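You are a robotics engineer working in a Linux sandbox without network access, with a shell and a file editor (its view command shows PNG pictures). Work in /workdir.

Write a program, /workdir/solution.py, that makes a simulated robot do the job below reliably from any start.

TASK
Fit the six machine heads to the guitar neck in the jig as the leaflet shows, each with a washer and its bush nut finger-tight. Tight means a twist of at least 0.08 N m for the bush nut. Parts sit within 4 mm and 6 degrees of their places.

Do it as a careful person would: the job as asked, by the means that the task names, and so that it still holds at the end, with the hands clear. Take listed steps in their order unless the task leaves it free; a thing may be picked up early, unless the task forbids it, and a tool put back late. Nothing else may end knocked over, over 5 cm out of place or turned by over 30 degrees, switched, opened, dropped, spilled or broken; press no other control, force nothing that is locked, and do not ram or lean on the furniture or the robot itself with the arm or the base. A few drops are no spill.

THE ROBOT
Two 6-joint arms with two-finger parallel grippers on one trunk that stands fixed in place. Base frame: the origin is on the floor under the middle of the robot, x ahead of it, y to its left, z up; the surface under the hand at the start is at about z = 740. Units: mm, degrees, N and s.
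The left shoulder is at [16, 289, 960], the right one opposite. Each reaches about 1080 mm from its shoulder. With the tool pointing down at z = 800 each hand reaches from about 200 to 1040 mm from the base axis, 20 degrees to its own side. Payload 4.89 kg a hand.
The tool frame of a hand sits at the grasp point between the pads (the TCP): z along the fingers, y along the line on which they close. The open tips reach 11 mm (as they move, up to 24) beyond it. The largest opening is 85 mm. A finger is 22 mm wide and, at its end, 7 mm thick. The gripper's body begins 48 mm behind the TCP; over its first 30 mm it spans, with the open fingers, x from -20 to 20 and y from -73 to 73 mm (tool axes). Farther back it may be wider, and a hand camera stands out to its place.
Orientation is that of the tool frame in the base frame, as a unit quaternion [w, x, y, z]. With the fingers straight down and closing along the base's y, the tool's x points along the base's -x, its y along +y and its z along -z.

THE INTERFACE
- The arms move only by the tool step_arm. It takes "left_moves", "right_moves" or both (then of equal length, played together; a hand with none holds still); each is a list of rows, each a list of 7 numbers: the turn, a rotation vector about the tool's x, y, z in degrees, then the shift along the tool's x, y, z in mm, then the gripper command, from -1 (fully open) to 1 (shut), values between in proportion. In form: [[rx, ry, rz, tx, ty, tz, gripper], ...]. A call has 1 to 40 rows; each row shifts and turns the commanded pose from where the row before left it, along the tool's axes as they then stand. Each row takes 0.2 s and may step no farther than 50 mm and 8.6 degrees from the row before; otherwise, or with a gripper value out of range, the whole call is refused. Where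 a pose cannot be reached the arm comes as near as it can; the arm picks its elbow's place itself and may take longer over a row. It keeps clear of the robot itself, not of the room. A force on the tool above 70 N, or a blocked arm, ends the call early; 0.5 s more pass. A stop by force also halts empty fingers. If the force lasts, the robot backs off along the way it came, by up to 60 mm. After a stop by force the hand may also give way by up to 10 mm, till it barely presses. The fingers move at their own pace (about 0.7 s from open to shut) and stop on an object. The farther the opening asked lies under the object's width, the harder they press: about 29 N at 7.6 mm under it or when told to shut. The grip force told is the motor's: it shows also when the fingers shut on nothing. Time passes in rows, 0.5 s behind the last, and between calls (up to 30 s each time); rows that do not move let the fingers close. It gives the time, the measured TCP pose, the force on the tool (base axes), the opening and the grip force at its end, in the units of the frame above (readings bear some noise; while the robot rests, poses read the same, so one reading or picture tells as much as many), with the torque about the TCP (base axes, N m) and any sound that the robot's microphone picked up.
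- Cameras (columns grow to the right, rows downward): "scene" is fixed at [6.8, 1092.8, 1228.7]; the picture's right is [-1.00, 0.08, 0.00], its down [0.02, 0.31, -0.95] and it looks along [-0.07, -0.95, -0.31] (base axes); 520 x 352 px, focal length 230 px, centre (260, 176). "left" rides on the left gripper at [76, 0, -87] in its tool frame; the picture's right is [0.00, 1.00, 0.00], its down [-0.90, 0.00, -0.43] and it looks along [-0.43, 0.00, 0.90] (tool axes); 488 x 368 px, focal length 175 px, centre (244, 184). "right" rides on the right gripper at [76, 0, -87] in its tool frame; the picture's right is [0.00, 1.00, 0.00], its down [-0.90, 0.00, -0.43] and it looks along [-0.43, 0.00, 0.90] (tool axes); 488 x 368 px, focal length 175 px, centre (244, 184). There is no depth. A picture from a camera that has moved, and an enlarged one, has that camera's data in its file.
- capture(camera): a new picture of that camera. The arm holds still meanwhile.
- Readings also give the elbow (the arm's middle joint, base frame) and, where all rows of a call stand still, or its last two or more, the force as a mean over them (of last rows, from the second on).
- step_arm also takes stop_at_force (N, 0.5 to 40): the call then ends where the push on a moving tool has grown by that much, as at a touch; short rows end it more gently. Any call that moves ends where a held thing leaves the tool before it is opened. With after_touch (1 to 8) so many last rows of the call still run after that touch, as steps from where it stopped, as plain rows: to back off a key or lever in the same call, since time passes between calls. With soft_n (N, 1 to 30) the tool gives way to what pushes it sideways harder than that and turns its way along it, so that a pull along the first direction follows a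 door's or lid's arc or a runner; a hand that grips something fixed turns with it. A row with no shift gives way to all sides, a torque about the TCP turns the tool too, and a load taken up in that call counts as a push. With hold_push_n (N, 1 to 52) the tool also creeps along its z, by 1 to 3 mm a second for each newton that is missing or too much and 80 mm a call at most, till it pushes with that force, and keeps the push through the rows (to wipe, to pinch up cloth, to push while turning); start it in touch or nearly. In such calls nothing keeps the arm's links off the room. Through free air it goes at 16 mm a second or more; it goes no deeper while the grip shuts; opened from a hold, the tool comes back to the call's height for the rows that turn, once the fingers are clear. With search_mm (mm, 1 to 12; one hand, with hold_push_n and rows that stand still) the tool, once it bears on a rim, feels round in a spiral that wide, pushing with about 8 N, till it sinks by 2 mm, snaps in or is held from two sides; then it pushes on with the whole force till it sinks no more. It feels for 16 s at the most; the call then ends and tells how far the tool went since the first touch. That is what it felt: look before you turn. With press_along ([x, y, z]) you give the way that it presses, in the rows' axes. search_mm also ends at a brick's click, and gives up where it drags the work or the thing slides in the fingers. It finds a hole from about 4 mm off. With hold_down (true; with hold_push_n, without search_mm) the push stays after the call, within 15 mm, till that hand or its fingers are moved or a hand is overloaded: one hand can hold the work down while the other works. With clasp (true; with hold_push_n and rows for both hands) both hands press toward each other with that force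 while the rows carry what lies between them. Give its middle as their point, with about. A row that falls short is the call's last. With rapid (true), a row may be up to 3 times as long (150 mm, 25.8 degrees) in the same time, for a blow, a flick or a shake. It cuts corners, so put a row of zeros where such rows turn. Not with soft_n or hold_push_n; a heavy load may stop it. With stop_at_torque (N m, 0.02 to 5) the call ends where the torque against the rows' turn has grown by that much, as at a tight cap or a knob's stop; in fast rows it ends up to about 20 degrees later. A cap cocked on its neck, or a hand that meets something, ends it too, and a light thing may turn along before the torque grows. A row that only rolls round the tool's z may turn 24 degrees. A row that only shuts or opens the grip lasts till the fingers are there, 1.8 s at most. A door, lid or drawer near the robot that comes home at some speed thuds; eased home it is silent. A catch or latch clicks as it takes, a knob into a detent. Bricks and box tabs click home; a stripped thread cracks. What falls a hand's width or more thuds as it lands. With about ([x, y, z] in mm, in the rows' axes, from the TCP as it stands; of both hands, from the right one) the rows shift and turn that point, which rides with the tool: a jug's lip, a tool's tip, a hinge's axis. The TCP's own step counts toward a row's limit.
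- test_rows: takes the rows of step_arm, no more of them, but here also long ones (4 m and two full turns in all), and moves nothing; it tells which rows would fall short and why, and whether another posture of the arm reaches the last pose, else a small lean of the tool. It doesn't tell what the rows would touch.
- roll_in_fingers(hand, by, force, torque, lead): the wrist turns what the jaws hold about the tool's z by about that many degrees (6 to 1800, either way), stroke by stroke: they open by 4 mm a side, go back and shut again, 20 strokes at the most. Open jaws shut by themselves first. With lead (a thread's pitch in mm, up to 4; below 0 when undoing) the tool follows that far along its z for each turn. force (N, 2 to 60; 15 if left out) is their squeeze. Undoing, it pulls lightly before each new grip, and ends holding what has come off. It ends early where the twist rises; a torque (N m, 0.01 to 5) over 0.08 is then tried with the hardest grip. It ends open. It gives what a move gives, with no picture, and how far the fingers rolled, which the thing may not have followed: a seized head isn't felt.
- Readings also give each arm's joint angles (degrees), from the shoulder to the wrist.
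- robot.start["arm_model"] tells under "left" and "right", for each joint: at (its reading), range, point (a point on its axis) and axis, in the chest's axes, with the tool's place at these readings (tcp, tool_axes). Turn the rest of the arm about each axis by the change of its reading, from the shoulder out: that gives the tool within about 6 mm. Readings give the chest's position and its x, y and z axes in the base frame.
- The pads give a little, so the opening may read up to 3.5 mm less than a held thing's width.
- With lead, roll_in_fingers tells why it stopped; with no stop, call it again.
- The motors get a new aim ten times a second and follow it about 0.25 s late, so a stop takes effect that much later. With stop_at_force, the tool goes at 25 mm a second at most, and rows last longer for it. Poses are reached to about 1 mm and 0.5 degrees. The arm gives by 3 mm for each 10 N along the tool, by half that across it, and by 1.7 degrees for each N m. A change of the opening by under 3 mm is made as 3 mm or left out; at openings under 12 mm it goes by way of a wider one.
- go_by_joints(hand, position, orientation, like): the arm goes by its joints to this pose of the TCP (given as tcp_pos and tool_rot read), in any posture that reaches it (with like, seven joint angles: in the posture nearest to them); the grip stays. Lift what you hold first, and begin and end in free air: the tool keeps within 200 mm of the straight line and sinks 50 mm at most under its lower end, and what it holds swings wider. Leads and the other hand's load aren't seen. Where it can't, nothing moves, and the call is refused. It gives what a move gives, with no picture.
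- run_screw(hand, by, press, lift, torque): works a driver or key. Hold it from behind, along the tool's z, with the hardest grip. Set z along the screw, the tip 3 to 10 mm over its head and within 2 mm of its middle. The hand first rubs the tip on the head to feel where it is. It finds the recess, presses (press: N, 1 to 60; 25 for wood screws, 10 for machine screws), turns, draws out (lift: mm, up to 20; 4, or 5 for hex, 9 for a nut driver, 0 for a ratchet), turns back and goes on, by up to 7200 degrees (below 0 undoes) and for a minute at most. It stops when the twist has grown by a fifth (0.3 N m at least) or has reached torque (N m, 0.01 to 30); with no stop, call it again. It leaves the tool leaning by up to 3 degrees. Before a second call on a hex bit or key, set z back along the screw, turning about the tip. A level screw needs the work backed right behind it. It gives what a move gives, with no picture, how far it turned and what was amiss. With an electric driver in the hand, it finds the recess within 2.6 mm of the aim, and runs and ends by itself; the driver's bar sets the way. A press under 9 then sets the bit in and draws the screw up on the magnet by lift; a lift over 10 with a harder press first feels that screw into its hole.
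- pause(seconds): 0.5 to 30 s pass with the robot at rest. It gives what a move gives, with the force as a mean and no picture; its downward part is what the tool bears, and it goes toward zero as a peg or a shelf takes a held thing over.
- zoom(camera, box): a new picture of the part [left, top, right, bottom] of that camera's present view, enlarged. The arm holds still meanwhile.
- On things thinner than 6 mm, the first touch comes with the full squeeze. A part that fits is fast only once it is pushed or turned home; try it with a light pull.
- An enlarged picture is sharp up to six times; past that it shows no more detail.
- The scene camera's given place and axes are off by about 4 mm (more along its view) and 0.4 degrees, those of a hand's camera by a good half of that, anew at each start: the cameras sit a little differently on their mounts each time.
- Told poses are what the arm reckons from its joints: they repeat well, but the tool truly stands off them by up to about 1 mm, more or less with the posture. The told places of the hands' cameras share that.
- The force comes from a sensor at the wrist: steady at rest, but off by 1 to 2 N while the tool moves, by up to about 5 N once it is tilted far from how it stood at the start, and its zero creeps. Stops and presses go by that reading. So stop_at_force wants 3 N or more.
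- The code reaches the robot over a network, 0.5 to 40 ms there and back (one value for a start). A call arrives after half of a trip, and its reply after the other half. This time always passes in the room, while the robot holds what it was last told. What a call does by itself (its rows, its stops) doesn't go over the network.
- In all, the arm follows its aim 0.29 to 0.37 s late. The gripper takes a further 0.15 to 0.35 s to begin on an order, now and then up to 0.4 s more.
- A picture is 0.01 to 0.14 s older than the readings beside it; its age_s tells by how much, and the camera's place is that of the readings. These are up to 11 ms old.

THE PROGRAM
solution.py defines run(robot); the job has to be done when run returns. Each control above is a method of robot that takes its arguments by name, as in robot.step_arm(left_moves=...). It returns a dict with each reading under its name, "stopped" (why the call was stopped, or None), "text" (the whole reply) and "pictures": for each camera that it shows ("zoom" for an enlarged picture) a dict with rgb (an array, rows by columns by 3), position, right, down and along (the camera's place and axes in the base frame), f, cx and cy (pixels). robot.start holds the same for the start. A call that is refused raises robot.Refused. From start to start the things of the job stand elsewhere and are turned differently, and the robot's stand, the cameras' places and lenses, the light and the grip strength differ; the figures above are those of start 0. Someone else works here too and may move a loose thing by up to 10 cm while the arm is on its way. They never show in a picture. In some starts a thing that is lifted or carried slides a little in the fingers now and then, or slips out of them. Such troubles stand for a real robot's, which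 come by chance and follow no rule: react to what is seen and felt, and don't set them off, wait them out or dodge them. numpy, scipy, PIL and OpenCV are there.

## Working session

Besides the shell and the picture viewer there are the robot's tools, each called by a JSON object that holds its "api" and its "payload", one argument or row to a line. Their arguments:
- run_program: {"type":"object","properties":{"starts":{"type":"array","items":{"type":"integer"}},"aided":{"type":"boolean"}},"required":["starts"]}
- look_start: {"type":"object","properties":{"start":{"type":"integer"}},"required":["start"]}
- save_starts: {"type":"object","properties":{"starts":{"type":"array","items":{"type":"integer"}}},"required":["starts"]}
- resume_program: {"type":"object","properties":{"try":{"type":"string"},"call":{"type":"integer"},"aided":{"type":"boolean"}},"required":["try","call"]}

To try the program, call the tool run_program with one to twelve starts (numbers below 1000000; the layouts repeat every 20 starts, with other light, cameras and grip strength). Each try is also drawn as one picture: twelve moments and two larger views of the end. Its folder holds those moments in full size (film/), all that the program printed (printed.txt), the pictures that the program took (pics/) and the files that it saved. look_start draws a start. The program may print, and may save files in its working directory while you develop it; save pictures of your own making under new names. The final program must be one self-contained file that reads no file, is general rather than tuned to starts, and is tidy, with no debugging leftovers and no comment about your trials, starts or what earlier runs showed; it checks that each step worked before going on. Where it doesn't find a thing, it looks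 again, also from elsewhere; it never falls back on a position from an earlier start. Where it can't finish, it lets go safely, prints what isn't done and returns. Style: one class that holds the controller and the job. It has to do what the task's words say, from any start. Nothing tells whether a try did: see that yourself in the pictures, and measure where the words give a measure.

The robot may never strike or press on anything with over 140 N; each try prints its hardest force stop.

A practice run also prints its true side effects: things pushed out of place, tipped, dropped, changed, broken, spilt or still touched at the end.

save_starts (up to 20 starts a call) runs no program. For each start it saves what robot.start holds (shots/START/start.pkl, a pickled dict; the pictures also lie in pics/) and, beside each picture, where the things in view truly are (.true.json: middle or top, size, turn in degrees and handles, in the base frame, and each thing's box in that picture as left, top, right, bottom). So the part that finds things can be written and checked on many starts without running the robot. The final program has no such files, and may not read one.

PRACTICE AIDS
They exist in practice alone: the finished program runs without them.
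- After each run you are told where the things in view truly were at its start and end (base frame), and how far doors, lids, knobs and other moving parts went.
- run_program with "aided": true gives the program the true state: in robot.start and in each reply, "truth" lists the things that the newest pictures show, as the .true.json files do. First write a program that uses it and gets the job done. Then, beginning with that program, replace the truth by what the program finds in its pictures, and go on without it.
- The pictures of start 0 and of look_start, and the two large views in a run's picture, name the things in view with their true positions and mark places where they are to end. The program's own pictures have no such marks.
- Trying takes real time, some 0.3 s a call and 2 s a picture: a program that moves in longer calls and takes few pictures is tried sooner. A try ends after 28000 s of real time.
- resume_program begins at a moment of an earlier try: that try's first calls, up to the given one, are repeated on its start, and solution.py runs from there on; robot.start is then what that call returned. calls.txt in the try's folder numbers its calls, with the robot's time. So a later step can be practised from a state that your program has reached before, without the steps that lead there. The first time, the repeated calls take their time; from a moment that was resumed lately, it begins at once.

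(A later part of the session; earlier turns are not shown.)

```bash
cd /workdir && cut -c1-130 runs/043_start14/log.txt | grep -v -e inspect
```

```text
[217.4 #124] posts [array([-0.15,  0.25]), array([-0.4, -0.2]), array([-0.35, -0.25]), array([-0.25, -0.3 ]), array([-0.2 , -0.15]
[219.9 #126] rack [-117.47   -2.65   -4.     -3.93   -0.     -0.  ] 0.68
[219.9 #126] survey washer 6
[231.0 #134] DROP washer [-128.84 -100.31   52.  ]
[231.0 #134] MISHAP place_washer the held thing left the tool [-100.29  -89.8    52.1 ] 21.6
[248.1 #150] rack [-117.73   -2.59   -4.     -3.92   -0.     -0.  ] 0.7
[254.9 #156] sighted [(0.46, array([-39.2, -48.1,   3.8])), (0.45, array([-58.9, -64.8,  12.8])), (0.44, array([-64.7, -36.6,   5.
[263.5 #162] close 0.44 [-56.69 -62.63   6.  ]
[263.5 #162] close 0.36 [-46.87 -36.63   7.  ]
[263.5 #162] close 0.29 [-39.69 -47.62   5.  ]
[270.6 #168] close 0.51 [-56.64 -63.13   6.75]
[270.6 #168] close 0.37 [-38.45 -46.36   8.25]
[270.6 #168] close 0.19 [-71.99 -59.69  11.25]
[285.8 #182] rack [-117.67   -2.33   -4.     -3.92   -0.     -0.  ] 0.7
[285.8 #182] survey washer 5
[296.1 #189] DROP washer [-83.87 -57.23  52.2 ]
[296.1 #189] MISHAP place_washer the held thing left the tool [-56.44 -54.1   51.3 ] 22.1
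[312.7 #205] rack [-118.17   -2.66   -4.     -4.16   -0.     -0.  ] 0.7
[319.6 #211] sighted [(0.97, array([-93.3, -59. ,  -2.5])), (0.46, array([-26.9,  -0.5,  26.5])), (0.44, array([-45.3,  54.6,   8.
[328.3 #217] close 0.94 [-93.19 -59.02  -3.  ]
[328.3 #217] STRAY washer [-93.19 -59.02  -3.  ] 8.0
[344.9 #226] rack [-122.     -2.59   -4.     -5.33   -0.     -0.  ] 0.7
[351.8 #232] sighted [(0.92, array([-98.1, -59.6,  -2.5])), (0.51, array([-58.4, -64.6,  12.8])), (0.45, array([-39.5, -48.5,   5.
[360.1 #238] close 0.95 [-98.34 -59.52  -3.25]
[360.1 #238] STRAY washer [-98.34 -59.52  -3.25] 8.0
[362.5 #240] flat [-98.14 -59.62  -2.8 ] [ 0.2 -0.1  0. ] 0.99
[364.2 #242] flat [-98.34 -59.62  -2.8 ] [ 0.  -0.1  0. ] 0.99
[364.2 #242] slide 5.34 [-3.2   3.84  0.  ] [ 13.   -15.59  -0.  ] 129.82
[380.8 #253] flat [-100.67  -54.86   -2.8 ] [0.4 1.5 0. ] 0.99
[380.8 #253] slide 8.08 [ 8.54 -0.77 -0.  ] [-20.22   1.83   0.  ] -5.18
[395.7 #265] flat [-99.4  -54.51  -2.8 ] [-6.  1.  0.] 0.36
[397.8 #267] rack [-122.15   -2.27   -4.     -5.37   -0.     -0.  ] 0.7
[404.4 #273] sighted [(0.96, array([-100.8,  -54.7,   -2.5])), (0.48, array([-58.9, -64.8,  12.8])), (0.47, array([-38.6, -51. ,  
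[412.8 #279] close 0.97 [-100.35  -54.6    -2.5 ]
[412.8 #279] STRAY washer [-100.35  -54.6    -2.5 ] 8.0
[415.2 #281] flat [-100.55  -54.9    -2.8 ] [-0.2 -0.3  0. ] 0.99
[416.9 #283] flat [-100.55  -54.8    -2.8 ] [-0.2 -0.2  0. ] 0.99
[416.9 #283] slide 6.97 [ 7.44 -0.68 -0.  ] [-20.22   1.85   0.  ] -5.23
[435.2 #298] flat [-92.83 -55.58  -2.8 ] [ 1.4 -0.2  0. ] 0.99
[435.2 #298] slide 0.02 [-7.68  9.22  0.  ] [ 12.99 -15.6   -0.  ] 129.77
[453.2 #310] flat [-101.75  -46.94   -2.8 ] [-2.4  0.8  0. ] 0.99
[453.2 #310] slide 8.43 [ 8.89 -0.81 -0.  ] [-20.22   1.85   0.  ] -5.23
[472.4 #326] flat [-92.6  -47.83  -2.8 ] [ 1.6 -0.2  0. ] 0.99
[472.4 #326] slide 0.22 [-7.97  0.73  0.  ] [16.43 -1.5  -0.  ] 264.77
[480.4 #329] touch [-0.33  0.11 -3.3 ]
[480.4 #329] MISHAP place_washer the ground is not at the height expected [-76.49 -49.22  -7.3 ] 0.0
[499.0 #345] rack [-118.58   -3.17   -4.     -3.67   -0.     -0.  ] 0.73
[505.6 #351] sighted [(0.55, array([-38.7,  -4.1,   2.2])), (0.52, array([-38.7,  38.6,   2.2])), (0.49, array([-57.1, -62.2,   6.
[514.1 #357] close 0.42 [-39.17  -4.92   3.5 ]
[514.1 #357] close 0.41 [-43.39   5.95   7.75]
[520.9 #363] close 0.38 [-39.19  38.37   3.5 ]
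[520.9 #363] close 0.36 [-43.1   48.72   6.75]
[520.9 #363] close 0.08 [-58.45  58.35   1.75]
[528.2 #369] close 0.52 [-56.67 -62.85   6.  ]
[528.2 #369] close 0.43 [-39.11 -47.54   3.  ]
[528.2 #369] close 0.23 [-66.98 -43.94   1.  ]
[543.1 #383] rack [-118.71   -3.13   -4.     -3.66   -0.     -0.  ] 0.73
[543.1 #383] survey washer 4
[543.1 #383] ENDED plan done
```

```bash
cd /workdir && ls && wc -l src/*.py && cat mk.sh dt.sh && cat src/n_class.py
```

```text
dev
dt.sh
mk.sh
pics
runs
shots
solution.py
src
start0
tmp
  204 src/a_core.py
   58 src/b_heads.py
   59 src/c_rings.py
   37 src/d_neck.py
   64 src/e_strays.py
  143 src/f_ground.py
 1046 src/n_class.py
 1611 total
#!/bin/bash
cd /workdir; cat src/[a-x]_*.py dev/hook.py dev/truth.py $1 > solution.py; python3 -c "import ast;ast.parse(open('solution.py').read())"; date
#!/bin/bash
# dt.sh START STEP PLAN
prev=fit_neck; [ $2 = fit_nuts ] && prev=fit_washers
(echo; echo "STATE='/workdir/runs/$1/state_$prev.pkl'; PLAN=$3; STEP='$2'"; cat dev/d3.py) > tmp/main.py; ./mk.sh tmp/main.py; grep "STATE $prev" runs/$1/log.txt


class Mishap(Exception):
    """A step went wrong, but it may be tried again."""


class MachineHeadFitter:
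    """One hand works at a time, whichever reaches better, while the other waits to its side."""

    def __init__(self, robot):
        self.robot = robot
        self.reply = robot.start
        self.left, self.right = (
            SimpleNamespace(name=name, side=side, axis=np.array([60.0, 420.0 * side]), opening=OPENING,
                            f=robot.start["pictures"][name]["f"],
                            size=np.array(robot.start["pictures"][name]["rgb"].shape[1::-1], float),
                            mount=np.zeros(6), balance=np.ones(3), jig=None)
            for name, side in (("left", 1), ("right", -1)))
        self.arm = self.right
        self.loose_heads = []
        self.stock = []         # the washers or nuts that were last seen on the pegs
        self.astray = None      # where one that has left its peg was last known to be

    # Moving. Places are those of the fingertips; yaw 0 has the camera on the robot's side.

    def reading(self, name):
        return np.array(self.reply[f"{self.arm.name}_{name}"])

    def tool(self):
        axes = Rotation.from_quat(np.roll(self.reading("tool_rot"), -1)).as_matrix()
        return self.reading("tcp_pos") + TIP * axes[:, 2], axes

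    def yaw(self):
        axes = self.tool()[1]
        return float(np.degrees(np.arctan2(-axes[0, 1], axes[1, 1])))

    def in_hand(self, point):
        tip, axes = self.tool()
        return axes.T @ (point[:3] - tip)

    def in_base(self, point):
        tip, axes = self.tool()
        return tip + axes @ point

    @staticmethod
    def distance(arm, point):
        return np.linalg.norm(point[:2] - arm.axis)

    def heading(self, tip):
        """The yaw at which the wrist is in the middle of its range."""
        x, y = tip[:2] - self.arm.axis
        return np.degrees(np.arctan2(y, x) + self.arm.side * np.arcsin(min(1.0, 127 / np.hypot(x, y))))

    def step(self, rows, **options):
        """Plays rows of [turn, shift] with the present opening. False if a stop that was asked for ended them."""
        grip = 1 - 2 * self.arm.opening / OPENING
        for i in range(0, len(rows), 40):
            moves = [[*map(float, row), grip] for row in rows[i:i + 40]]
            self.reply = self.robot.step_arm(**{self.arm.name + "_moves": moves}, **options)
            stopped = self.reply["stopped"]
            if stopped and (not options or "left the tool" in stopped):
                raise Mishap(stopped)
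            if stopped:
                return False
        return True

    def rows_through(self, poses):
        """Rows that pass through poses (tip, axes). The robot rounds each to 0.1, so the rest is carried on."""
        tip, axes = self.tool()
        tcp, rows = tip - TIP * axes[:, 2], []
        for next_tip, next_axes in poses:
            row = np.r_[Rotation.from_matrix(axes.T @ next_axes).as_rotvec(degrees=True),
                        axes.T @ (next_tip - TIP * next_axes[:, 2] - tcp)].round(1)
            tcp, axes = tcp + axes @ row[3:], axes @ Rotation.from_rotvec(row[:3], degrees=True).as_matrix()
            rows.append(row)
        return rows

    def move(self, *stations, pace=40.0, rest=2, **options):
        """Goes through stations (tip, yaw) with the fingers straight down."""
        tip = self.tool()[0]
        yaw = self.heading(tip) + wrap(self.yaw() - self.heading(tip))
        poses = []
        for goal, goal_yaw in stations:
            goal = np.asarray(goal, float)
            goal_yaw = self.heading(goal) + wrap(goal_yaw - self.heading(goal))
            count = int(np.ceil(max(np.linalg.norm(goal - tip) / pace, abs(goal_yaw - yaw) / (pace / 5), 1e-3)))
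            shares = (np.r_[np.arange(count) + 0.5, count] / count) if count > 1 else [1.0]
            poses += [(tip + share * (goal - tip), turn(yaw + share * (goal_yaw - yaw)) @ DOWN) for share in shares]
            tip, yaw = goal, goal_yaw
        return self.step(self.rows_through(poses) + [STILL] * rest, **options)

    def travel(self, tip, yaw, over=None, **options):
        """Goes up to the height over, across, and down to tip."""
        here, over = self.tool()[0], over or self.clear
        stations = [(np.r_[here[:2], over], self.yaw())] if here[2] < over - 2 else []
        if tip[2] < over - 2:
            stations.append((np.r_[tip[:2], over], yaw))
        return self.move(*stations, (tip, yaw), **options)

    def shift(self, by, swing=0.0, pace=20.0, rest=0, **options):
        """A straight move, given in the base frame, and a turn about the upright."""
        tip, axes = self.tool()
        count = max(1, int(np.ceil(max(np.linalg.norm(by) / pace, abs(swing) / 6))))
        shares = np.arange(1, count + 1) / count
        poses = [(tip + np.multiply(by, share), turn(swing * share) @ axes) for share in shares]
        return self.step(self.rows_through(poses) + [STILL] * rest, **options)

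    def poise(self, point, goal, axes, pace=15.0, **options):
        """Turns the hand to any axes, while a point that rides with it goes straight to goal."""
        start, first = self.in_base(point), self.tool()[1]
        swing = Rotation.from_matrix(axes @ first.T).as_rotvec(degrees=True)
        count = int(max(np.linalg.norm(goal - start) / pace, np.linalg.norm(swing) / 6)) + 1
        poses = []
        for share in np.arange(1, count + 1) / count:
            between = Rotation.from_rotvec(share * swing, degrees=True).as_matrix() @ first
            poses.append((start + share * (goal - start) - between @ point, between))
        return self.step(self.rows_through(poses) + [STILL], **options)

    def straighten(self):
        """Lifts the fingers clear and points them down."""
        self.shift([0, 0, max(0.0, BENCH + 85 - self.tool()[0][2])])
        tip, axes = self.tool()
        if axes[2, 2] > -0.995:
            self.poise(np.zeros(3), tip, Rotation.align_vectors([[0, 0, -1]], [axes[:, 2]])[0].as_matrix() @ axes)

    def align(self, point, goal, within=0.6, tries=3):
        """Nudges the hand, which moves by whole millimetres, until a point that rides with it is at goal."""
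        for _ in range(tries):
            miss = goal - self.in_base(point)
            if np.abs(miss[:2]).max() < within and abs(miss[2]) < max(within, 0.7):
                return
            self.shift(miss.round())

    def trim(self, point, goal):
        """Takes up what is left under a millimetre by leaning the hand in steps of half a degree."""
        for _ in range(2):
            miss = self.in_hand(goal) - point
            lean = np.clip(np.round(2 * np.degrees([-miss[1], miss[0]]) / (TIP + point[2])) / 2, -2, 2)
            if np.abs(miss[:2]).max() < 0.2:
                return
            self.step([[*lean, 0, 0, 0, 0]])

    def press(self, depth, force, pace=1.5):
        """Goes down until the push has grown by force. True if it did so within depth."""
        return not self.shift([0, 0, -depth], pace=pace, stop_at_force=force)

    def grip(self, opening):
        self.arm.opening = opening
        self.step([STILL])
        return self.reading("gripper_width")

    def holding(self):
        return self.reading("gripper_force") > 5 and self.reading("gripper_width") > 0.6

    def let_go(self):
        """Sets down whatever the hand holds, opens it a little and lifts it clear."""
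        try:
            if self.holding() and self.tool()[1][2, 2] < -0.9:
                self.press(max(1.0, self.tool()[0][2] - BENCH), 4, pace=3)
        except Mishap:
            pass
        self.grip(min(OPENING, self.reading("gripper_width") + 12))
        self.straighten()

    def attempt(self, action, *arguments):
        """The action's result, or None, with the hand empty and clear, after a mishap."""
        try:
            return action(*arguments)
        except Mishap as mishap:
            NOTE("MISHAP", action.__name__, mishap, self.tool()[0] - self.jig[:3], self.reading("gripper_width"))
            self.stock = []
            if self.astray is not None and "left the tool" in str(mishap):
                self.astray = self.tool()[0]
            self.let_go()
            return None

    def park(self):
        self.travel(np.array([430.0, 520.0 * self.arm.side, 990.0]), 0, BENCH + 120, rest=0)

    def use(self, arm):
        if arm is not self.arm:
            self.park()
            self.arm = arm

    # Seeing.

    def view_of(self, picture):
        u, _, vt = np.linalg.svd(np.column_stack([picture[name] for name in ("right", "down", "along")]))
        axes = u @ vt
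        view = SimpleNamespace(rgb=(picture["rgb"] * self.arm.balance).astype(np.float32), f=picture["f"],
                               centre=np.array([picture["cx"], picture["cy"]]) - 0.5, told_axes=axes,
                               told_place=self.reading("tcp_pos") + axes @ CAMERA_AXES.T @ CAMERA_PLACE)
        return remounted(view, self.arm.mount)

    def look(self, point=None, span=None):
        """A picture from the hand's camera, enlarged to about span mm round point if that is given."""
        arm = self.arm
        if point is None:
            return self.view_of(self.robot.capture(camera=arm.name)["pictures"][arm.name])
        q = (self.in_hand(point) + [0, 0, TIP] - CAMERA_PLACE) @ CAMERA_AXES - arm.mount[:3]
        half = arm.size / 2 * np.clip(span * arm.f / q[2] / arm.size[0], 1 / 6, 1)
        middle = np.clip(arm.f * q[:2] / q[2] + arm.size / 2, half, arm.size - half)
        box = [int(round(a)) for a in (*(middle - half), *(middle + half))]
        return self.view_of(self.robot.zoom(camera=arm.name, box=box)["pictures"]["zoom"])

    def hover(self, point, height, yaw, ahead):
        """Brings the camera over point, or so far behind it, with the fingertips at height."""
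        tip = np.r_[point[:2], height] + turn(yaw) @ [CAMERA_PLACE[0] - ahead, 0, 0]
        limit = REACH - max(0.0, height - 850) / 4
        tip[:2] = self.arm.axis + (tip[:2] - self.arm.axis) * min(1.0, limit / self.distance(self.arm, tip))
        self.travel(tip, yaw, rest=3)

    def look_down(self, point, height, span, yaw=0.0, ahead=0.0):
        self.hover(point, height, yaw, ahead)
        return self.look(point, span)

    # Step 1 of the leaflet: the jig. Each hand finds it in its own reckoning.

    @property
    def jig(self):
        return self.arm.jig

    @property
    def bench(self):
        return self.jig[2] - JIG_HEIGHT

    @property
    def clear(self):
        """A height at which empty fingertips pass over everything in the work area."""
        return self.jig[2] + 52

    def find_jig(self):
        """Finds the nests from high up and takes the bench's grey as the camera's neutral."""
        for spot in ((640, 40), (560, 200), (620, -200)):
            self.move(((*spot, 1010), 0))
            view = self.look()
            blue, cells = plan(view, blueness(view.rgb), (spot[0] - 20, spot[1], BENCH + JIG_HEIGHT), (220, 350), 2.0)
            score, jig = best_matches(blue, cells, nests_pattern, (65, 80), range(-20, 21, 5))[0]
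            NOTE("jig", score, jig)
            if score > 0.48:
                bench = plan(view, view.rgb, placed(jig, (-115, -250, -JIG_HEIGHT)), (45, 200), 3.0)[0]
                grey = np.nanmedian(bench.reshape(-1, 3), axis=0)
                self.arm.balance = grey.mean() / grey
                self.arm.jig = fit(view, blueness(view.rgb), NESTS, jig, (4, 3, 2), FLAT)[0]
                return
        raise RuntimeError("the jig was not found")

    def trace_nests(self, view):
        blue = blueness(cv2.GaussianBlur(view.rgb, (0, 0), 0.6))
        flat, cells = plan(view, blue, self.jig[:3] + [0, 0, 2], (75, 90), 1.0)
        guess = best_matches(flat, cells, nests_pattern, (60, 75), [self.jig[3]])[0][1]
        pose, met = fit(view, blue, NESTS, guess, (4, 4, 3, 2, 1), (0, 0, 0, 0, 3, 3))
        return trace(view, blue, NESTS, pose, 0.8), met

    def calibrate(self):
        """Feels the jig's height, then gets the camera's mount and the jig's pose from several sides."""
        heading = self.heading(self.jig)
        self.arm.opening = 14.0
        self.travel(placed(self.jig, (0, -130, 10)), heading - 90 * self.arm.side)
        if not self.press(20, 4):
            raise RuntimeError("the jig's top was not felt")
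        self.jig[2] = self.tool()[0][2]
        self.arm.opening = OPENING
        shots = []
        for swing, ahead, aside, height in ((-90, 40, 35, 52), (-90, 10, -45, 62), (0, 30, 0, 52),
                                            (90, 40, -45, 52), (90, 10, 35, 62)):
            yaw = heading + swing * self.arm.side
            spot = self.jig[:3] + turn(heading) @ [aside, 0, 0]
            self.hover(spot, self.jig[2] + height, yaw, ahead)
            view = self.look(self.jig, 185)
            edges, met = self.trace_nests(view)
            if met > 0.6:
                shots.append((view, edges))
        if len(shots) < 4:
            raise RuntimeError("the nests were not seen well enough")

        def residual(x):
            return np.concatenate([gaps(remounted(view, x[:6]), edges, x[6:]) for view, edges in shots])

        x = solve(residual, np.r_[np.zeros(6), self.jig], [0.2] * 3 + [3] * 3 + list(FLAT), (30, 10, 3, 1, 0.5, 0.4))
        NOTE("mount", x, np.median(np.abs(residual(x))))
        if np.median(np.abs(residual(x))) > 0.4:
            raise RuntimeError("the views of the nests disagree")
        self.arm.mount, self.arm.jig = x[:6], x[6:]

    def set_up(self):
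        for arm in (self.left, self.right):
            self.use(arm)
            self.find_jig()
            self.calibrate()

    # Step 2: the machine heads.

    def nest(self, index):
        """A head's pose in its nest: the key points outward."""
        return np.r_[placed(self.jig, GRID[index]), self.jig[3] + (180 if GRID[index, 0] > 0 else 0), 0, 0]

    def survey_heads(self, wanted):
        """Looks along the bench until so many loose heads are seen."""
        self.use(self.right)
        self.arm.opening = OPENING
        for x, y in ((-130, -260), (-130, -520), (-90, 120), (40, -260)):
            spot = placed(self.jig, (x, y, -JIG_HEIGHT))
            view = self.look_down(spot, spot[2] + 150, 520)
            for head in heads_in(view, spot, (190, 270), 24):
< truncated lines 331-783 >
...                 if score > 0.55 and not at_home(stray):
                        self.astray = stray
                        return ground_map(self.jig, rack, [*rings, *homes[len(PEGS):]]), stray
        return None

    def touch_down(self, spot, yaw):
        """Sets the fingertips lightly on the ground at spot."""
        self.travel(spot + [0, 0, 14], self.heading(spot) + wrap(yaw - self.heading(spot), 180), rest=0)
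        self.align(np.zeros(3), spot + [0, 0, 14])
        if not self.shift([0, 0, -11], pace=3, stop_at_force=5) or not self.press(6, 3, pace=0.7):
            NOTE("touch", self.tool()[0] - spot)
            raise Mishap("the ground is not at the height expected")

    def slide(self, part, by, offset, yaw, force=10):
        """Moves a flat thing with the shut fingertips: from above, or from behind if they stand off it."""
        self.arm.opening = 0.0
        self.touch_down(part + offset, yaw)
        if np.linalg.norm(offset) < 10:
            self.step([STILL], hold_push_n=force)
            self.shift(by, pace=5, hold_push_n=force)
        else:
            ahead = by / np.linalg.norm(by)
            goal = np.r_[(part + offset + by + 2 * ahead)[:2], self.tool()[0][2] + 0.3]
            self.shift([0, 0, 1], rest=1)
            for _ in range(16):
                miss = goal - self.tool()[0]
                if abs(miss[2]) > 0.52:
                    self.shift([0, 0, round(miss[2])], rest=1)
                elif miss @ ahead > 0.8:
                    self.shift(miss * [1, 1, 0] * min(8 / (miss @ ahead), 1 - 0.5 / (miss @ ahead)), pace=4, rest=1)
                else:
                    break
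            self.trim(np.zeros(3), goal)
        self.shift([0, 0, 8], pace=4)

    def widen_gap(self, ground, stray):
        """Draws the peg board back if the fingers have no room by a part between it and the jig. True if it did."""
        (x, _), (across, along) = within(self.jig, stray), within(ground.rack, stray)
        gap = across - RACK_HALF[0] - x - JIG_EDGE
        if x > -JIG_EDGE + 12 or across < RACK_HALF[0] - 2 or abs(along) > RACK_HALF[1] + 10 or gap > 30:
            return False
        spot = placed(ground.rack, (0, np.clip(along - wrap(along, 42), -84, 84), 0))
        self.slide(spot, (gap - 36) * way(self.jig[3]), np.zeros(3), ground.rack[3] + 90)
        return True

    def see_flat(self, guess, reach):
        """From straight above: the middle of a flat washer's top, or None."""
        view = self.look_down(guess, self.clear, 40 + 3 * reach)
        washer, met = best_place(view, WASHER.outline, guess, (reach, reach, 0), 0.4)
        NOTE("flat", washer[:3] - self.jig[:3], washer[:3] - guess, met)
        if met < 0.55:
            return None
        self.astray = washer[:3]
        return washer[:3]

    def slide_out(self, ground, level, washer, goals, overhang):
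        """Slides a washer to the nearest goal, then on until it overhangs the edge so far. Its top, or None if it is gone."""
        reach = 4
        for _ in range(30):
            washer = self.see_flat(washer, reach)
            if washer is None:
                return None
            *goal, yaw = goals[np.linalg.norm(goals[:, :2] - washer[:2], axis=1).argmin()]
            beyond, aside = within(np.r_[goal, 0, yaw], washer)
            short = overhang - (beyond - 5 + WASHER.radii[1])
            if -3 < beyond < 8 and abs(aside) < (3 if level else 10):
                if short < 0.7:
                    return washer
                plan = (short + 0.5) * way(yaw), *min(holds(level, yaw), key=lambda hold: under_fingers(ground, washer + hold[0], hold[1]) > level)
            else:
                plan = next_slide(ground, level, washer, goals)
                if plan is None:
                    break
            NOTE("slide", short, *plan)
            self.slide(washer - [0, 0, WASHER.height], *plan, force=10 if level else 18)
            washer, reach = washer + 0.85 * plan[0], 4 + 0.2 * np.linalg.norm(plan[0])
        raise Mishap("the washer could not be slid to an edge")

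    def feel_edge(self, place, yaw):
        """Where the shut fingers meet an edge that faces yaw near place."""
        self.arm.opening = 0.0
        self.travel(place + 19 * way(yaw) - [0, 0, 4], wrap(yaw, 180))
        if self.shift(-16 * way(yaw), pace=0.7, stop_at_force=3):
            raise Mishap("the edge was not felt")
        self.step([STILL] * 2)
        edge = place + (within(np.r_[place, yaw], self.tool()[0])[0] - 11) * way(yaw)
        self.shift(4 * way(yaw))
        return edge

    def front_spot(self, near):
        """The nearest place along the bench's front edge that the lying hand reaches."""
        self.travel(np.r_[near[:2], self.clear], 0)
        for y in sorted(range(50, 251, 25), key=lambda y: abs(y - near[1])):
            spot = placed(self.jig, (FRONT, y - self.jig[1], -JIG_HEIGHT))
            rows = self.rows_through([(spot + [-30, 0, 60], DOWN)] + [
                (spot + [-30, aside, rise], lying(AT_FRONT)) for aside, rise in ((0, 60), (15, 0), (-15, 0))])
            reply = self.robot.test_rows(**{self.arm.name + "_moves": [[*map(float, row), 0.7] for row in rows]})
            if "short" not in reply["text"]:
                return spot
        raise RuntimeError("the bench's edge is out of reach")

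    def take_by_faces(self, ground, level, washer):
        """Slides a washer part way over the headstock's end or the bench's edge and takes it there. Its place in the hand."""
        if level:
            spot, yaw, wrist, point = placed(self.jig, (0, NOSE, FACE)), self.jig[3] + 90, AT_NOSE, np.array([0, 0, 3.8])
        else:
            spot, yaw, wrist, point = self.front_spot(washer), self.jig[3] + 180, AT_FRONT, np.array([-15.0, 0, -2.5])
        edge = self.feel_edge(spot, yaw)
        NOTE("edge", edge - self.jig[:3])
        washer = self.slide_out(ground, level, washer, np.r_[(edge - 5 * way(yaw))[:2], yaw][None], 5.0)
        if washer is None:
            raise Mishap("the washer was lost from sight")
        goal, axes = washer - 0.8 * way(wrist) + [0, 0, 1.3], lying(wrist)
        self.arm.opening = 13.0
        self.travel(goal + 25 * way(yaw) + [0, 0, 60], 0, rest=0)
        self.poise(point, goal + 12 * way(yaw) + [0, 0, 50], axes)
        self.poise(point, goal + 12 * way(yaw), axes)
        self.align(point, goal + 12 * way(yaw))
        if self.poise(point, goal, axes, pace=2, stop_at_force=4):
            self.align(point, goal)
        NOTE("faces", self.in_base(point) - goal, self.reading("ft_force"))
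        point = self.in_hand(goal) * [1, 0, 1]
        self.grip(0.0)
        self.astray = washer
        NOTE("pinched", self.reading("gripper_width"), self.reading("gripper_force"), self.reading("ft_force"))
        self.shift([0, 0, 8], pace=2)
        NOTE("lifted", self.reading("gripper_width"), self.reading("gripper_force"))
        if not self.holding():
            raise Mishap("the washer was not gripped")
        return point

    def hook(self, point, top):
        """Hangs a washer that is held by its faces over a post at the headstock's end, and presses it flat."""
        axes = lying(AT_NOSE, 65)
        self.shift([0, 0, top[2] + 40 - self.in_base(point)[2]], pace=CARRY)
        if self.tool()[1][1, 2] > 0:
            self.straighten()
        self.poise(point, top + [0, 0, 40], axes)
        self.poise(point, top + [0, 0, 4], axes, pace=8)
        for offset in [np.zeros(3), *(1.6 * way(yaw) for yaw in (90, 270, 0, 180, 45, 135, 225, 315)), np.zeros(3)]:
            self.shift([0, 0, top[2] + 4 - self.in_base(point)[2]])
            self.align(point, top + offset + [0, 0, 4])
            self.press(8.5, 5, pace=1)
            NOTE("hook", self.in_base(point) - top, self.reading("ft_force"))
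            if self.in_base(point)[2] < top[2] - 2.7:
                break
        self.astray = top
        self.grip(6.0)
        away = self.tool()[0] - self.in_base(point) - 5 * axes[:, 2]
        self.shift(away * [1, 1, 0] * 10 / np.linalg.norm(away) + [0, 0, 1], pace=3)
        self.straighten()
        self.press_flat(top)

    def press_flat(self, top):
        """Pushes down a washer that may hang aslant on a post."""
        self.arm.opening = 9.5
        self.travel(top + [0, 0, 3], 0)
        self.align(np.zeros(3), top + [0, 0, 3])
        self.press(18, 6)

    def shift_stray(self, ground, level, stray, spot):
        """Grips a part however it lies and sets it down at spot."""
        place, yaw = free_grasp(ground, level, stray)
        self.arm.opening = 18.0
        self.touch_down(np.r_[place[:2], self.bench + level], yaw)
        self.shift([0, 0, 1])
        if self.grip(0.0) < 0.5:
            raise Mishap("the fingers closed on nothing")
        NOTE("stray gripped", self.reading("gripper_width"))
        self.set_down(spot + (place - stray) * [1, 1, 0], self.yaw())

    def set_down(self, spot, yaw):
        self.shift([0, 0, 12], pace=4)
        self.travel(spot + [0, 0, 10], yaw, pace=CARRY, rest=0)
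        self.press(14, 3)
        self.grip(self.reading("gripper_width") + 6)
        self.astray = spot

    def roll_over(self, nut):
        """Takes a nut by its head with a corner of the leaning pads, and sets it down turned by most of a right angle."""
        corner = np.array([-11.0, 0, 0])
        spot = nut[:3] + [0.5, 0, 0]
        self.arm.opening = 20.0
        self.travel(spot + [0, 0, 40], 0, rest=0)
        self.poise(corner, spot + [0, 0, 25], turn(0, 62) @ DOWN)
        self.poise(corner, spot + [0, 0, 4], turn(0, 62) @ DOWN)
        self.align(corner, spot + [0, 0, 4])
        self.press(7, 3, pace=0.7)
        self.shift([0, 0, 1])
        width = self.grip(0.0)
        NOTE("roll", self.in_base(corner) - spot, width)
        self.look(nut[:3], 50)
        self.poise(corner, spot + [0, 0, 25], turn(0, 62) @ DOWN)
        self.poise(corner, spot + [0, 0, 14], turn(0, -15) @ DOWN)
        self.look(self.in_base(corner), 50)
        self.press(16, 3)
        NOTE("rolled", self.in_base(corner) - spot, self.reading("gripper_width"))
        self.grip(width + 6)
        self.poise(corner, spot + [0, 0, 30], turn(0, -15) @ DOWN)

    def take_nut(self, spot):
        """Stands up a nut that lies on the open bench, and takes it. Where its top is in the hand."""
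        for _ in range(10):
            self.arm.opening = OPENING
            view = self.look_down(spot, spot[2] + 30, 110, ahead=40)
            flat = from_above(view, spot + [0, 0, 5], (35, 35), 0.4)
            likeness = nut_likeness(flat.rgb, 0.4)
            if likeness.max() < 0.4:
                raise Mishap("the nut was lost from sight")
            guess = spot + np.r_[np.array(np.unravel_index(likeness.argmax(), likeness.shape)) * 0.4 - 35, 0]
            fits = {rest: best_place(view, outline, guess, (4, 4, 0), 0.4, yaws) for rest, (outline, yaws) in RESTS.items()}
            rest = max(fits, key=lambda rest: fits[rest][1])
            nut = fits[rest][0]
            NOTE("rest", rest, nut - self.jig, [round(fit[1], 2) for fit in fits.values()])
            self.astray = nut[:3]
            if rest == "upright":
                return self.pick_ring(NUT, nut[:3] + [0, 0, NUT.height])
            swing = -wrap(nut[3], 360 if rest == "on its side" else 60)
            if abs(swing) < 12 and np.linalg.norm(nut[:3] - spot) < 25:
                self.roll_over(nut)
                continue
            self.arm.opening = 20.0
            yaw = nut[3] + wrap(-swing / 2 - nut[3], 180)
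            self.touch_down(nut[:3], yaw)
            self.shift([0, 0, 1])
            self.grip(0.0)
            self.set_down(spot, self.yaw() + swing)
        raise Mishap("the nut does not stand up")

    def recover(self, kind, bare):
        """Looks for a fallen part and takes it up. Where it is in the hand, or None if it is not where it fell."""
        everywhere = placed(self.jig, [(x, y, 0) for y in (0, -180, 180) for x in (-125, -15, 80)])
        for _ in range(10):
            found = self.find_stray(kind, everywhere if self.astray is None else [self.astray], bare)
            if found is None and self.astray is None:
                raise RuntimeError(f"no loose {kind.name} was found")
            if found is None:
                self.astray = None
                return None
            ground, stray = found
            level = level_under(ground, stray)
            NOTE("STRAY", kind.name, stray - self.jig[:3], level)
            if self.widen_gap(ground, stray):
                continue
            for index in bare:
                if np.linalg.norm((stray - self.post(index))[:2]) < 3:
                    return self.press_flat(self.post(index))
            top = np.r_[stray[:2], self.bench + level + WASHER.height]
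            if kind is WASHER and stray[2] < top[2] + 2 and self.see_flat(top, 3) is not None:
                if level in (0, JIG_HEIGHT + FACE):
                    return self.take_by_faces(ground, level, top)
                self.slide_out(ground, level, top, brinks(ground, level), 11.0)
            elif free_grasp(ground, level, stray) is None:
                self.nudge(ground, level, stray)
            else:
                spot = placed(self.jig, (-140, max(within(self.jig, ground.rack)[1] + 170, 170), -JIG_HEIGHT))
                self.shift_stray(ground, level, stray, spot)
                if kind is NUT:
                    return self.take_nut(spot)
                self.shift(14 * self.tool()[1][:, 1], pace=3)
        raise Mishap(f"the fallen {kind.name} could not be taken up")

    def nudge(self, ground, level, stray):
        """Rakes a part that the fingers cannot get round a little way toward open ground."""
        plan = next_slide(ground, level, stray, clearings(ground, level))
        if plan is None:
            raise RuntimeError("a fallen part lies where the fingers cannot get at it")
        by, offset, yaw = plan
        NOTE("nudge", *plan)
        self.arm.opening = 0.0
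        self.travel(stray + offset + [0, 0, 12], self.heading(stray) + wrap(yaw - self.heading(stray), 180), rest=0)
        self.press(20, 3)
        self.shift(by * min(1.0, 12 / np.linalg.norm(by)), pace=3, hold_push_n=3)

    # The whole job.

    def work(self):
        steps = [("finding the jig", self.set_up), ("the machine heads", self.fit_heads), ("the neck", self.fit_neck),
                 ("the washers", self.fit_washers), ("the bush nuts", self.fit_nuts)]
        try:
            while steps:
                steps[0][1]()
                self.save(steps[0][1].__name__)
                steps.pop(0)
            print("All six machine heads are fitted and their bush nuts are tight.")
        except (RuntimeError, Mishap, self.robot.Refused) as trouble:
            print(f"Stopped: {trouble}. Not done: {', '.join(name for name, _ in steps)}.")
            self.let_go()
        self.park()
```

```bash
cd /workdir && sed -n 305,560p src/n_class.py
```

```text
            for head in heads_in(view, spot, (190, 270), 24):
                in_nests = np.all(np.abs(head[:2] - self.jig[:2]) < (45, 65))
                if not in_nests and all(np.linalg.norm(head[:2] - other[:2]) > 20 for other in self.loose_heads):
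                    self.loose_heads.append(head)
            if len(self.loose_heads) >= wanted:
                return

    def grasp_twist(self, *poses):
        """The least turn of a head in the hand that keeps the wrist in range at these poses."""
        return min(range(-45, 46, 3), key=lambda twist: abs(twist) + 100 * sum(
            max(0, abs(wrap(pose[3] - twist - self.heading(pose))) - WRIST) for pose in poses))

    def pick_head(self, head, nest):
        """Takes a head by its post, key toward the camera. Its pose as gripped, or None."""
        self.arm.opening = 24.0
        for _ in range(3):
            yaw = head[3] - self.grasp_twist(head, nest)
            self.travel(head[:3] + [0, 0, HEAD_HEIGHT + 14], yaw)
            view = self.look(placed(head, KEY / 2), 105)
            seen = heads_in(view, placed(head, KEY * [1, 1, 0]), (35, 35), 2)
            if not seen:
                return None
            nearest = min(seen, key=lambda pose: np.linalg.norm(pose[:2] - head[:2]))
            before, head = head, fit_key(view, nearest, (1.0, 0.8), FLAT)[0]
            if np.linalg.norm(head[:2] - before[:2]) < 6 and abs(wrap(head[3] - before[3])) < 10:
                break
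        else:
            return None
        above = self.tool()[0][2]
        self.move((np.r_[head[:2], above - 8], yaw), (head[:3] + [0, 0, 18], yaw), pace=12, rest=0)
        self.align(np.zeros(3), head[:3] + [0, 0, 18], within=0.9)
        width = self.grip(0.0)
        if not 2.0 < width < 7.5:
            self.grip(24.0)
            return None
        tip, axes = self.tool()
        head[:3] -= axes[:, 1] * (axes[:, 1] @ (head[:3] - tip))
        return head

    def seat_head(self, head, nest):
        """Carries the gripped head to its nest and sets it in. True if it then stands there."""
        foot, twist = self.in_hand(head), wrap(head[3] - self.yaw())
        self.travel(nest[:3] + [0, 0, foot[2] + 7], nest[3] - twist, self.jig[2] + HEAD_HEIGHT + 8 + foot[2])
        guess = np.r_[self.in_base(foot), self.yaw() + twist, 0, 0]
        view = self.look(placed(guess, KEY / 2 + [0, 0, 6]), 75)
        head, met = fit_key(view, guess, (3, 1.5, 0.8), FLAT)
        NOTE("in hand", head - guess, met)
        foot = self.in_hand(head) * [1, 0, 1]
        key = placed(head, KEY) - self.in_base(foot)
        twist = wrap(np.degrees(np.arctan2(key[1], key[0]) - np.arctan2(KEY[1], KEY[0])) - self.yaw())
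        aim = placed(nest, (-0.4, 0, 4))
        self.move((aim - self.in_base(foot) + self.tool()[0], nest[3] - twist), rest=0)
        self.align(foot, aim)
        self.step([STILL] * 4, hold_push_n=5)
        if self.in_base(foot)[2] > nest[2] + 0.7:
            self.step([[0, 0, 0, x, y, 0] for x, y in ((1, 0), (0, 1), (0, -1), (0, -1), (0, 1), (-1, 0))], hold_push_n=5)
        self.grip(20.0)
        self.shift([0, 0, self.clear - self.tool()[0][2]], rest=2)
        view = self.look(placed(nest, KEY / 2 + [0, 0, 6]), 90)
        seen, met = fit_key(view, nest, (3, 1.5, 0.8), FLAT)
        top = (post_top(view, nest[:3] + [0, 0, HEAD_HEIGHT], 6)[0] - nest[:3]) @ turn(nest[3])
        foot = (seen[:3] - nest[:3]) @ turn(nest[3])
        NOTE("check", foot, wrap(seen[3] - nest[3]), met, top)
        if met > 0.7 and all(-2.0 < at[0] < 0.8 and abs(at[1]) < 1.1 for at in (top, foot)):
            return True
        if met > 0.7:
            self.loose_heads.insert(0, seen)
        return False

    def fit_heads(self):
        empty = list(range(6))
        for _ in range(16):
            if not empty:
                return
            if not self.loose_heads:
                self.survey_heads(len(empty))
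                if not self.loose_heads:
                    break
            far = [i for i in empty if self.distance(self.right, self.nest(i)) > REACH]
            if far or any(self.distance(self.right, head) > REACH for head in self.loose_heads):
                self.use(self.left)
                self.loose_heads.sort(key=lambda pose: self.distance(self.left, pose))
            else:
                self.use(self.right)
            head = self.loose_heads.pop(0)
            index = min(far or empty, key=lambda i: (np.linalg.norm(self.nest(i)[:2] - head[:2]) > 20,
                                                     abs(wrap(self.nest(i)[3] - head[3]))))
            head = self.attempt(self.pick_head, head, self.nest(index))
            if head is not None and self.attempt(self.seat_head, head, self.nest(index)):
                empty.remove(index)
        if empty:
            raise RuntimeError(f"{len(empty)} machine heads are not in their nests")

    # Step 3: the neck.

    def find_neck(self):
        """The neck's pose from its frets and dots."""
        for x, y in ((130, -250), (60, -120), (130, -380)):
            spot = placed(self.jig, (x, y, 38))
            view = self.look_down(spot, spot[2] + 140, 560, ahead=70)
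            flat, cells = plan(view, np.log(view.rgb[..., 1] + 20), spot, (220, 300), 1.5)
            score, middle = best_matches(flat, cells, fingerboard_pattern, (60, 145), range(-16, 17))[0]
            NOTE("neck", score, middle)
            if score > 0.4:
                neck = np.r_[placed(middle, -BALANCE), middle[3:]]
                return fit_fingerboard(view, neck, (-400, -120), (3, 2, 1.5))[0]
        raise RuntimeError("the neck was not found")

    def see_fingerboard(self, neck):
        """The neck's pose from the stretch round the hand."""
        view = self.look(placed(neck, BALANCE - [0, 45, 0]), 190)
        seen, met = fit_fingerboard(view, neck, (BALANCE[1] - 100, BALANCE[1] + 20), (5, 3, 2, 1, 0.8))
        NOTE("fingerboard", (seen - self.jig).round(1), np.abs(seen - neck).max(), met)
        if met < 0.6:
            raise Mishap("the fingerboard is not where it was expected")
        return seen

    def carried(self, pose, before):
        """Where a part is that has ridden with the hand since the tool stood at before."""
        tip, axes = self.tool()
        swing = axes @ before[1].T
        angles = Rotation.from_matrix(swing @ turn(*pose[3:])).as_euler("ZYX", degrees=True)
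        return np.r_[tip + swing @ (pose[:3] - before[0]), angles]

    def pick_neck(self, neck):
        """Grips the neck at its balance point. Its pose."""
        self.arm.opening = 66.0
        self.travel(placed(neck, BALANCE) + [0, 0, 10], neck[3] + 90, self.clear + 10, rest=3)
        neck = self.see_fingerboard(neck)
        grasp = placed(neck, BALANCE) - [0, 0, 23]
        self.move((grasp + [0, 0, 25], neck[3] + 90), (grasp, neck[3] + 90), pace=12, rest=0)
        self.align(np.zeros(3), grasp)
        if not 42 < self.grip(0.0) < 52:
            raise Mishap("the neck was not gripped")
        return neck

    def steer_neck(self, neck, rise):
        """Holds the neck over its place, rise above it, true to what the hand can do. Its pose."""
        for _ in range(6):
            lean = abs(BALANCE[1] * np.radians(neck[5]))
            miss = placed(self.jig, BALANCE + [0, 0, FACE + rise + lean]) - placed(neck, BALANCE)
            swing = wrap(self.jig[3] - neck[3])
            if np.abs(miss[:2]).max() < 0.65 and abs(miss[2]) < 2 and abs(swing) < 0.27:
                break
            before = self.tool()
            self.shift(miss.round(), round(swing * 2) / 2, pace=15, rest=4)
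            neck = self.see_fingerboard(self.carried(neck, before))
        return neck

    def seat_neck(self, neck):
        """Lifts the neck and lowers it over the posts. True if it then lies in its place."""
        on_posts = np.linalg.norm(neck[:2] - self.jig[:2]) < 3 and neck[2] < self.jig[2] + FACE + 10
        neck = self.pick_neck(neck)
        before = self.tool()
        self.shift([0, 0, 12 if on_posts else 40], pace=6, rest=3)
        neck = self.see_fingerboard(self.carried(neck, before))
        if not on_posts:
            neck = self.steer_neck(neck, 36)
            before = self.tool()
            self.shift([0, 0, -22], pace=3, rest=3)
            neck = self.see_fingerboard(self.carried(neck, before))
        self.steer_neck(neck, 13)
        self.press(24, 9)
        self.grip(66.0)
        self.shift([0, 0, 32], rest=3)
        neck = self.see_fingerboard(np.r_[placed(self.jig, (0, 0, FACE)), self.jig[3:]])
        heel = placed(neck, HEEL) - placed(self.jig, HEEL + [0, 0, FACE])
        return abs(neck[2] - self.jig[2] - FACE - 1) < 2 and abs(heel[2] - 0.5) < 2.5

    def fit_neck(self):
        for _ in range(4):
            neck = self.find_neck()
            ends = (placed(neck, BALANCE), placed(self.jig, BALANCE))
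            self.use(min(self.left, self.right, key=lambda arm: max(self.distance(arm, end) for end in ends)))
            if self.attempt(self.seat_neck, neck):
                return
        raise RuntimeError("the neck is not seated")

    # Step 4: the washers. The left hand reaches all posts and the whole peg board.

    def post(self, index):
        return placed(self.jig, GRID[index] + [0, 0, HEAD_HEIGHT])

    def survey_posts(self):
        view = self.look_down(self.jig[:3] + [0, 0, HEAD_HEIGHT], self.clear + 15, 135)
        found = [post_top(view, self.post(index), 2) for index in range(6)]
        NOTE("posts", [(top - self.post(i))[:2] for i, (top, _) in enumerate(found)], np.array([score for _, score in found]))
        if min(score for _, score in found) < 0.45:
            raise RuntimeError("a post does not stand through its hole")
        return [top for top, _ in found]

    def survey_rack(self):
        """The peg board's pose, and the picture that shows it."""
        for x, y in ((-135, -10), (-120, -150), (-120, 130)):
            spot = placed(self.jig, (x, y, RACK_HEIGHT - JIG_HEIGHT))
            view = self.look_down(spot, spot[2] + 120, 430)
            rack, score = rack_in(view, spot)
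            NOTE("rack", rack - self.jig, score)
            if score > 0.5 and abs(rack[1] - spot[1]) < 80:
                return rack, view
        raise RuntimeError("the peg board was not found")

    def survey_rings(self, kind):
        """The tops of the washers or nuts on the pegs."""
        rack, view = self.survey_rack()
        middle = np.r_[rack[:2], self.bench + PEG_HEIGHT]
        found = [ring for score, ring in rings_in(view, kind, middle, (90, 140), 12)
                 if score > 0.65 and np.linalg.norm((placed(rack, PEGS) - ring)[:, :2], axis=1).min() < 5]
        NOTE("survey", kind.name, len(found))
        return sorted(found, key=lambda ring: ring[1])

    def pick_ring(self, kind, ring):
        """Lifts a washer off its peg, or a nut that stands upright. Where its top is in the hand."""
        self.arm.opening = kind.width + 8
        self.travel(ring + [0, 0, 10], 0)
        view = self.look(ring, 70)
        ring, met = best_place(view, kind.outline, rings_in(view, kind, ring, (22, 22), 1)[0][1], (1, 1, 0), 0.3, kind.yaws)
        if met < 0.75:
            raise Mishap(f"the {kind.name} has been moved")
        grasp, yaw = ring[:3] - [0, 0, kind.bite], ring[3]
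        if not self.move((grasp + [0, 0, 8], yaw), (grasp, yaw), pace=6, rest=0, stop_at_force=8):
            raise Mishap("the fingers met something")
        self.align(np.zeros(3), grasp)
        width = self.grip(kind.squeeze)
        point = self.in_hand(ring) * [1, 0, 1]
        self.astray = ring[:3]
        if abs(width - kind.width) > 1.2:
            raise Mishap(f"the {kind.name} was not gripped")
        self.shift([0, 0, 12], pace=4)
        return point

    def next_ring(self, kind):
        """The top of the next washer or nut on the pegs. None if one has fallen, or if the pegs are bare."""
        if self.astray is None:
            self.stock = self.stock or self.survey_rings(kind)
            if self.stock:
                return self.stock.pop(0)
        return None

    def bring(self, kind, point, top):
        """Carries a washer or nut to just above a post's top. Where it then is in the hand."""
        above = top + [0, 0, kind.height + 3]
        self.travel(above - DOWN @ point, 0, pace=CARRY)
        view = self.look(self.in_base(point), 50)
        seen, score = best_place(view, kind.outline, self.in_base(point), (5, 0.5, 0), 0.3, [self.yaw()])
        NOTE("held", self.in_hand(seen) - point, score, self.reading("gripper_width"))
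        if not self.holding():
            raise Mishap(f"the {kind.name} has slipped")
        if abs(self.in_hand(seen)[0] - point[0]) > 0.7:
            point = self.in_hand(seen) * [1, 0, 1]
        self.align(point, above)
        self.trim(point, above)
        return point

    def inspect(self, index):
        """From straight above: a post's top, and the offset of its washer or None if none lies there."""
```

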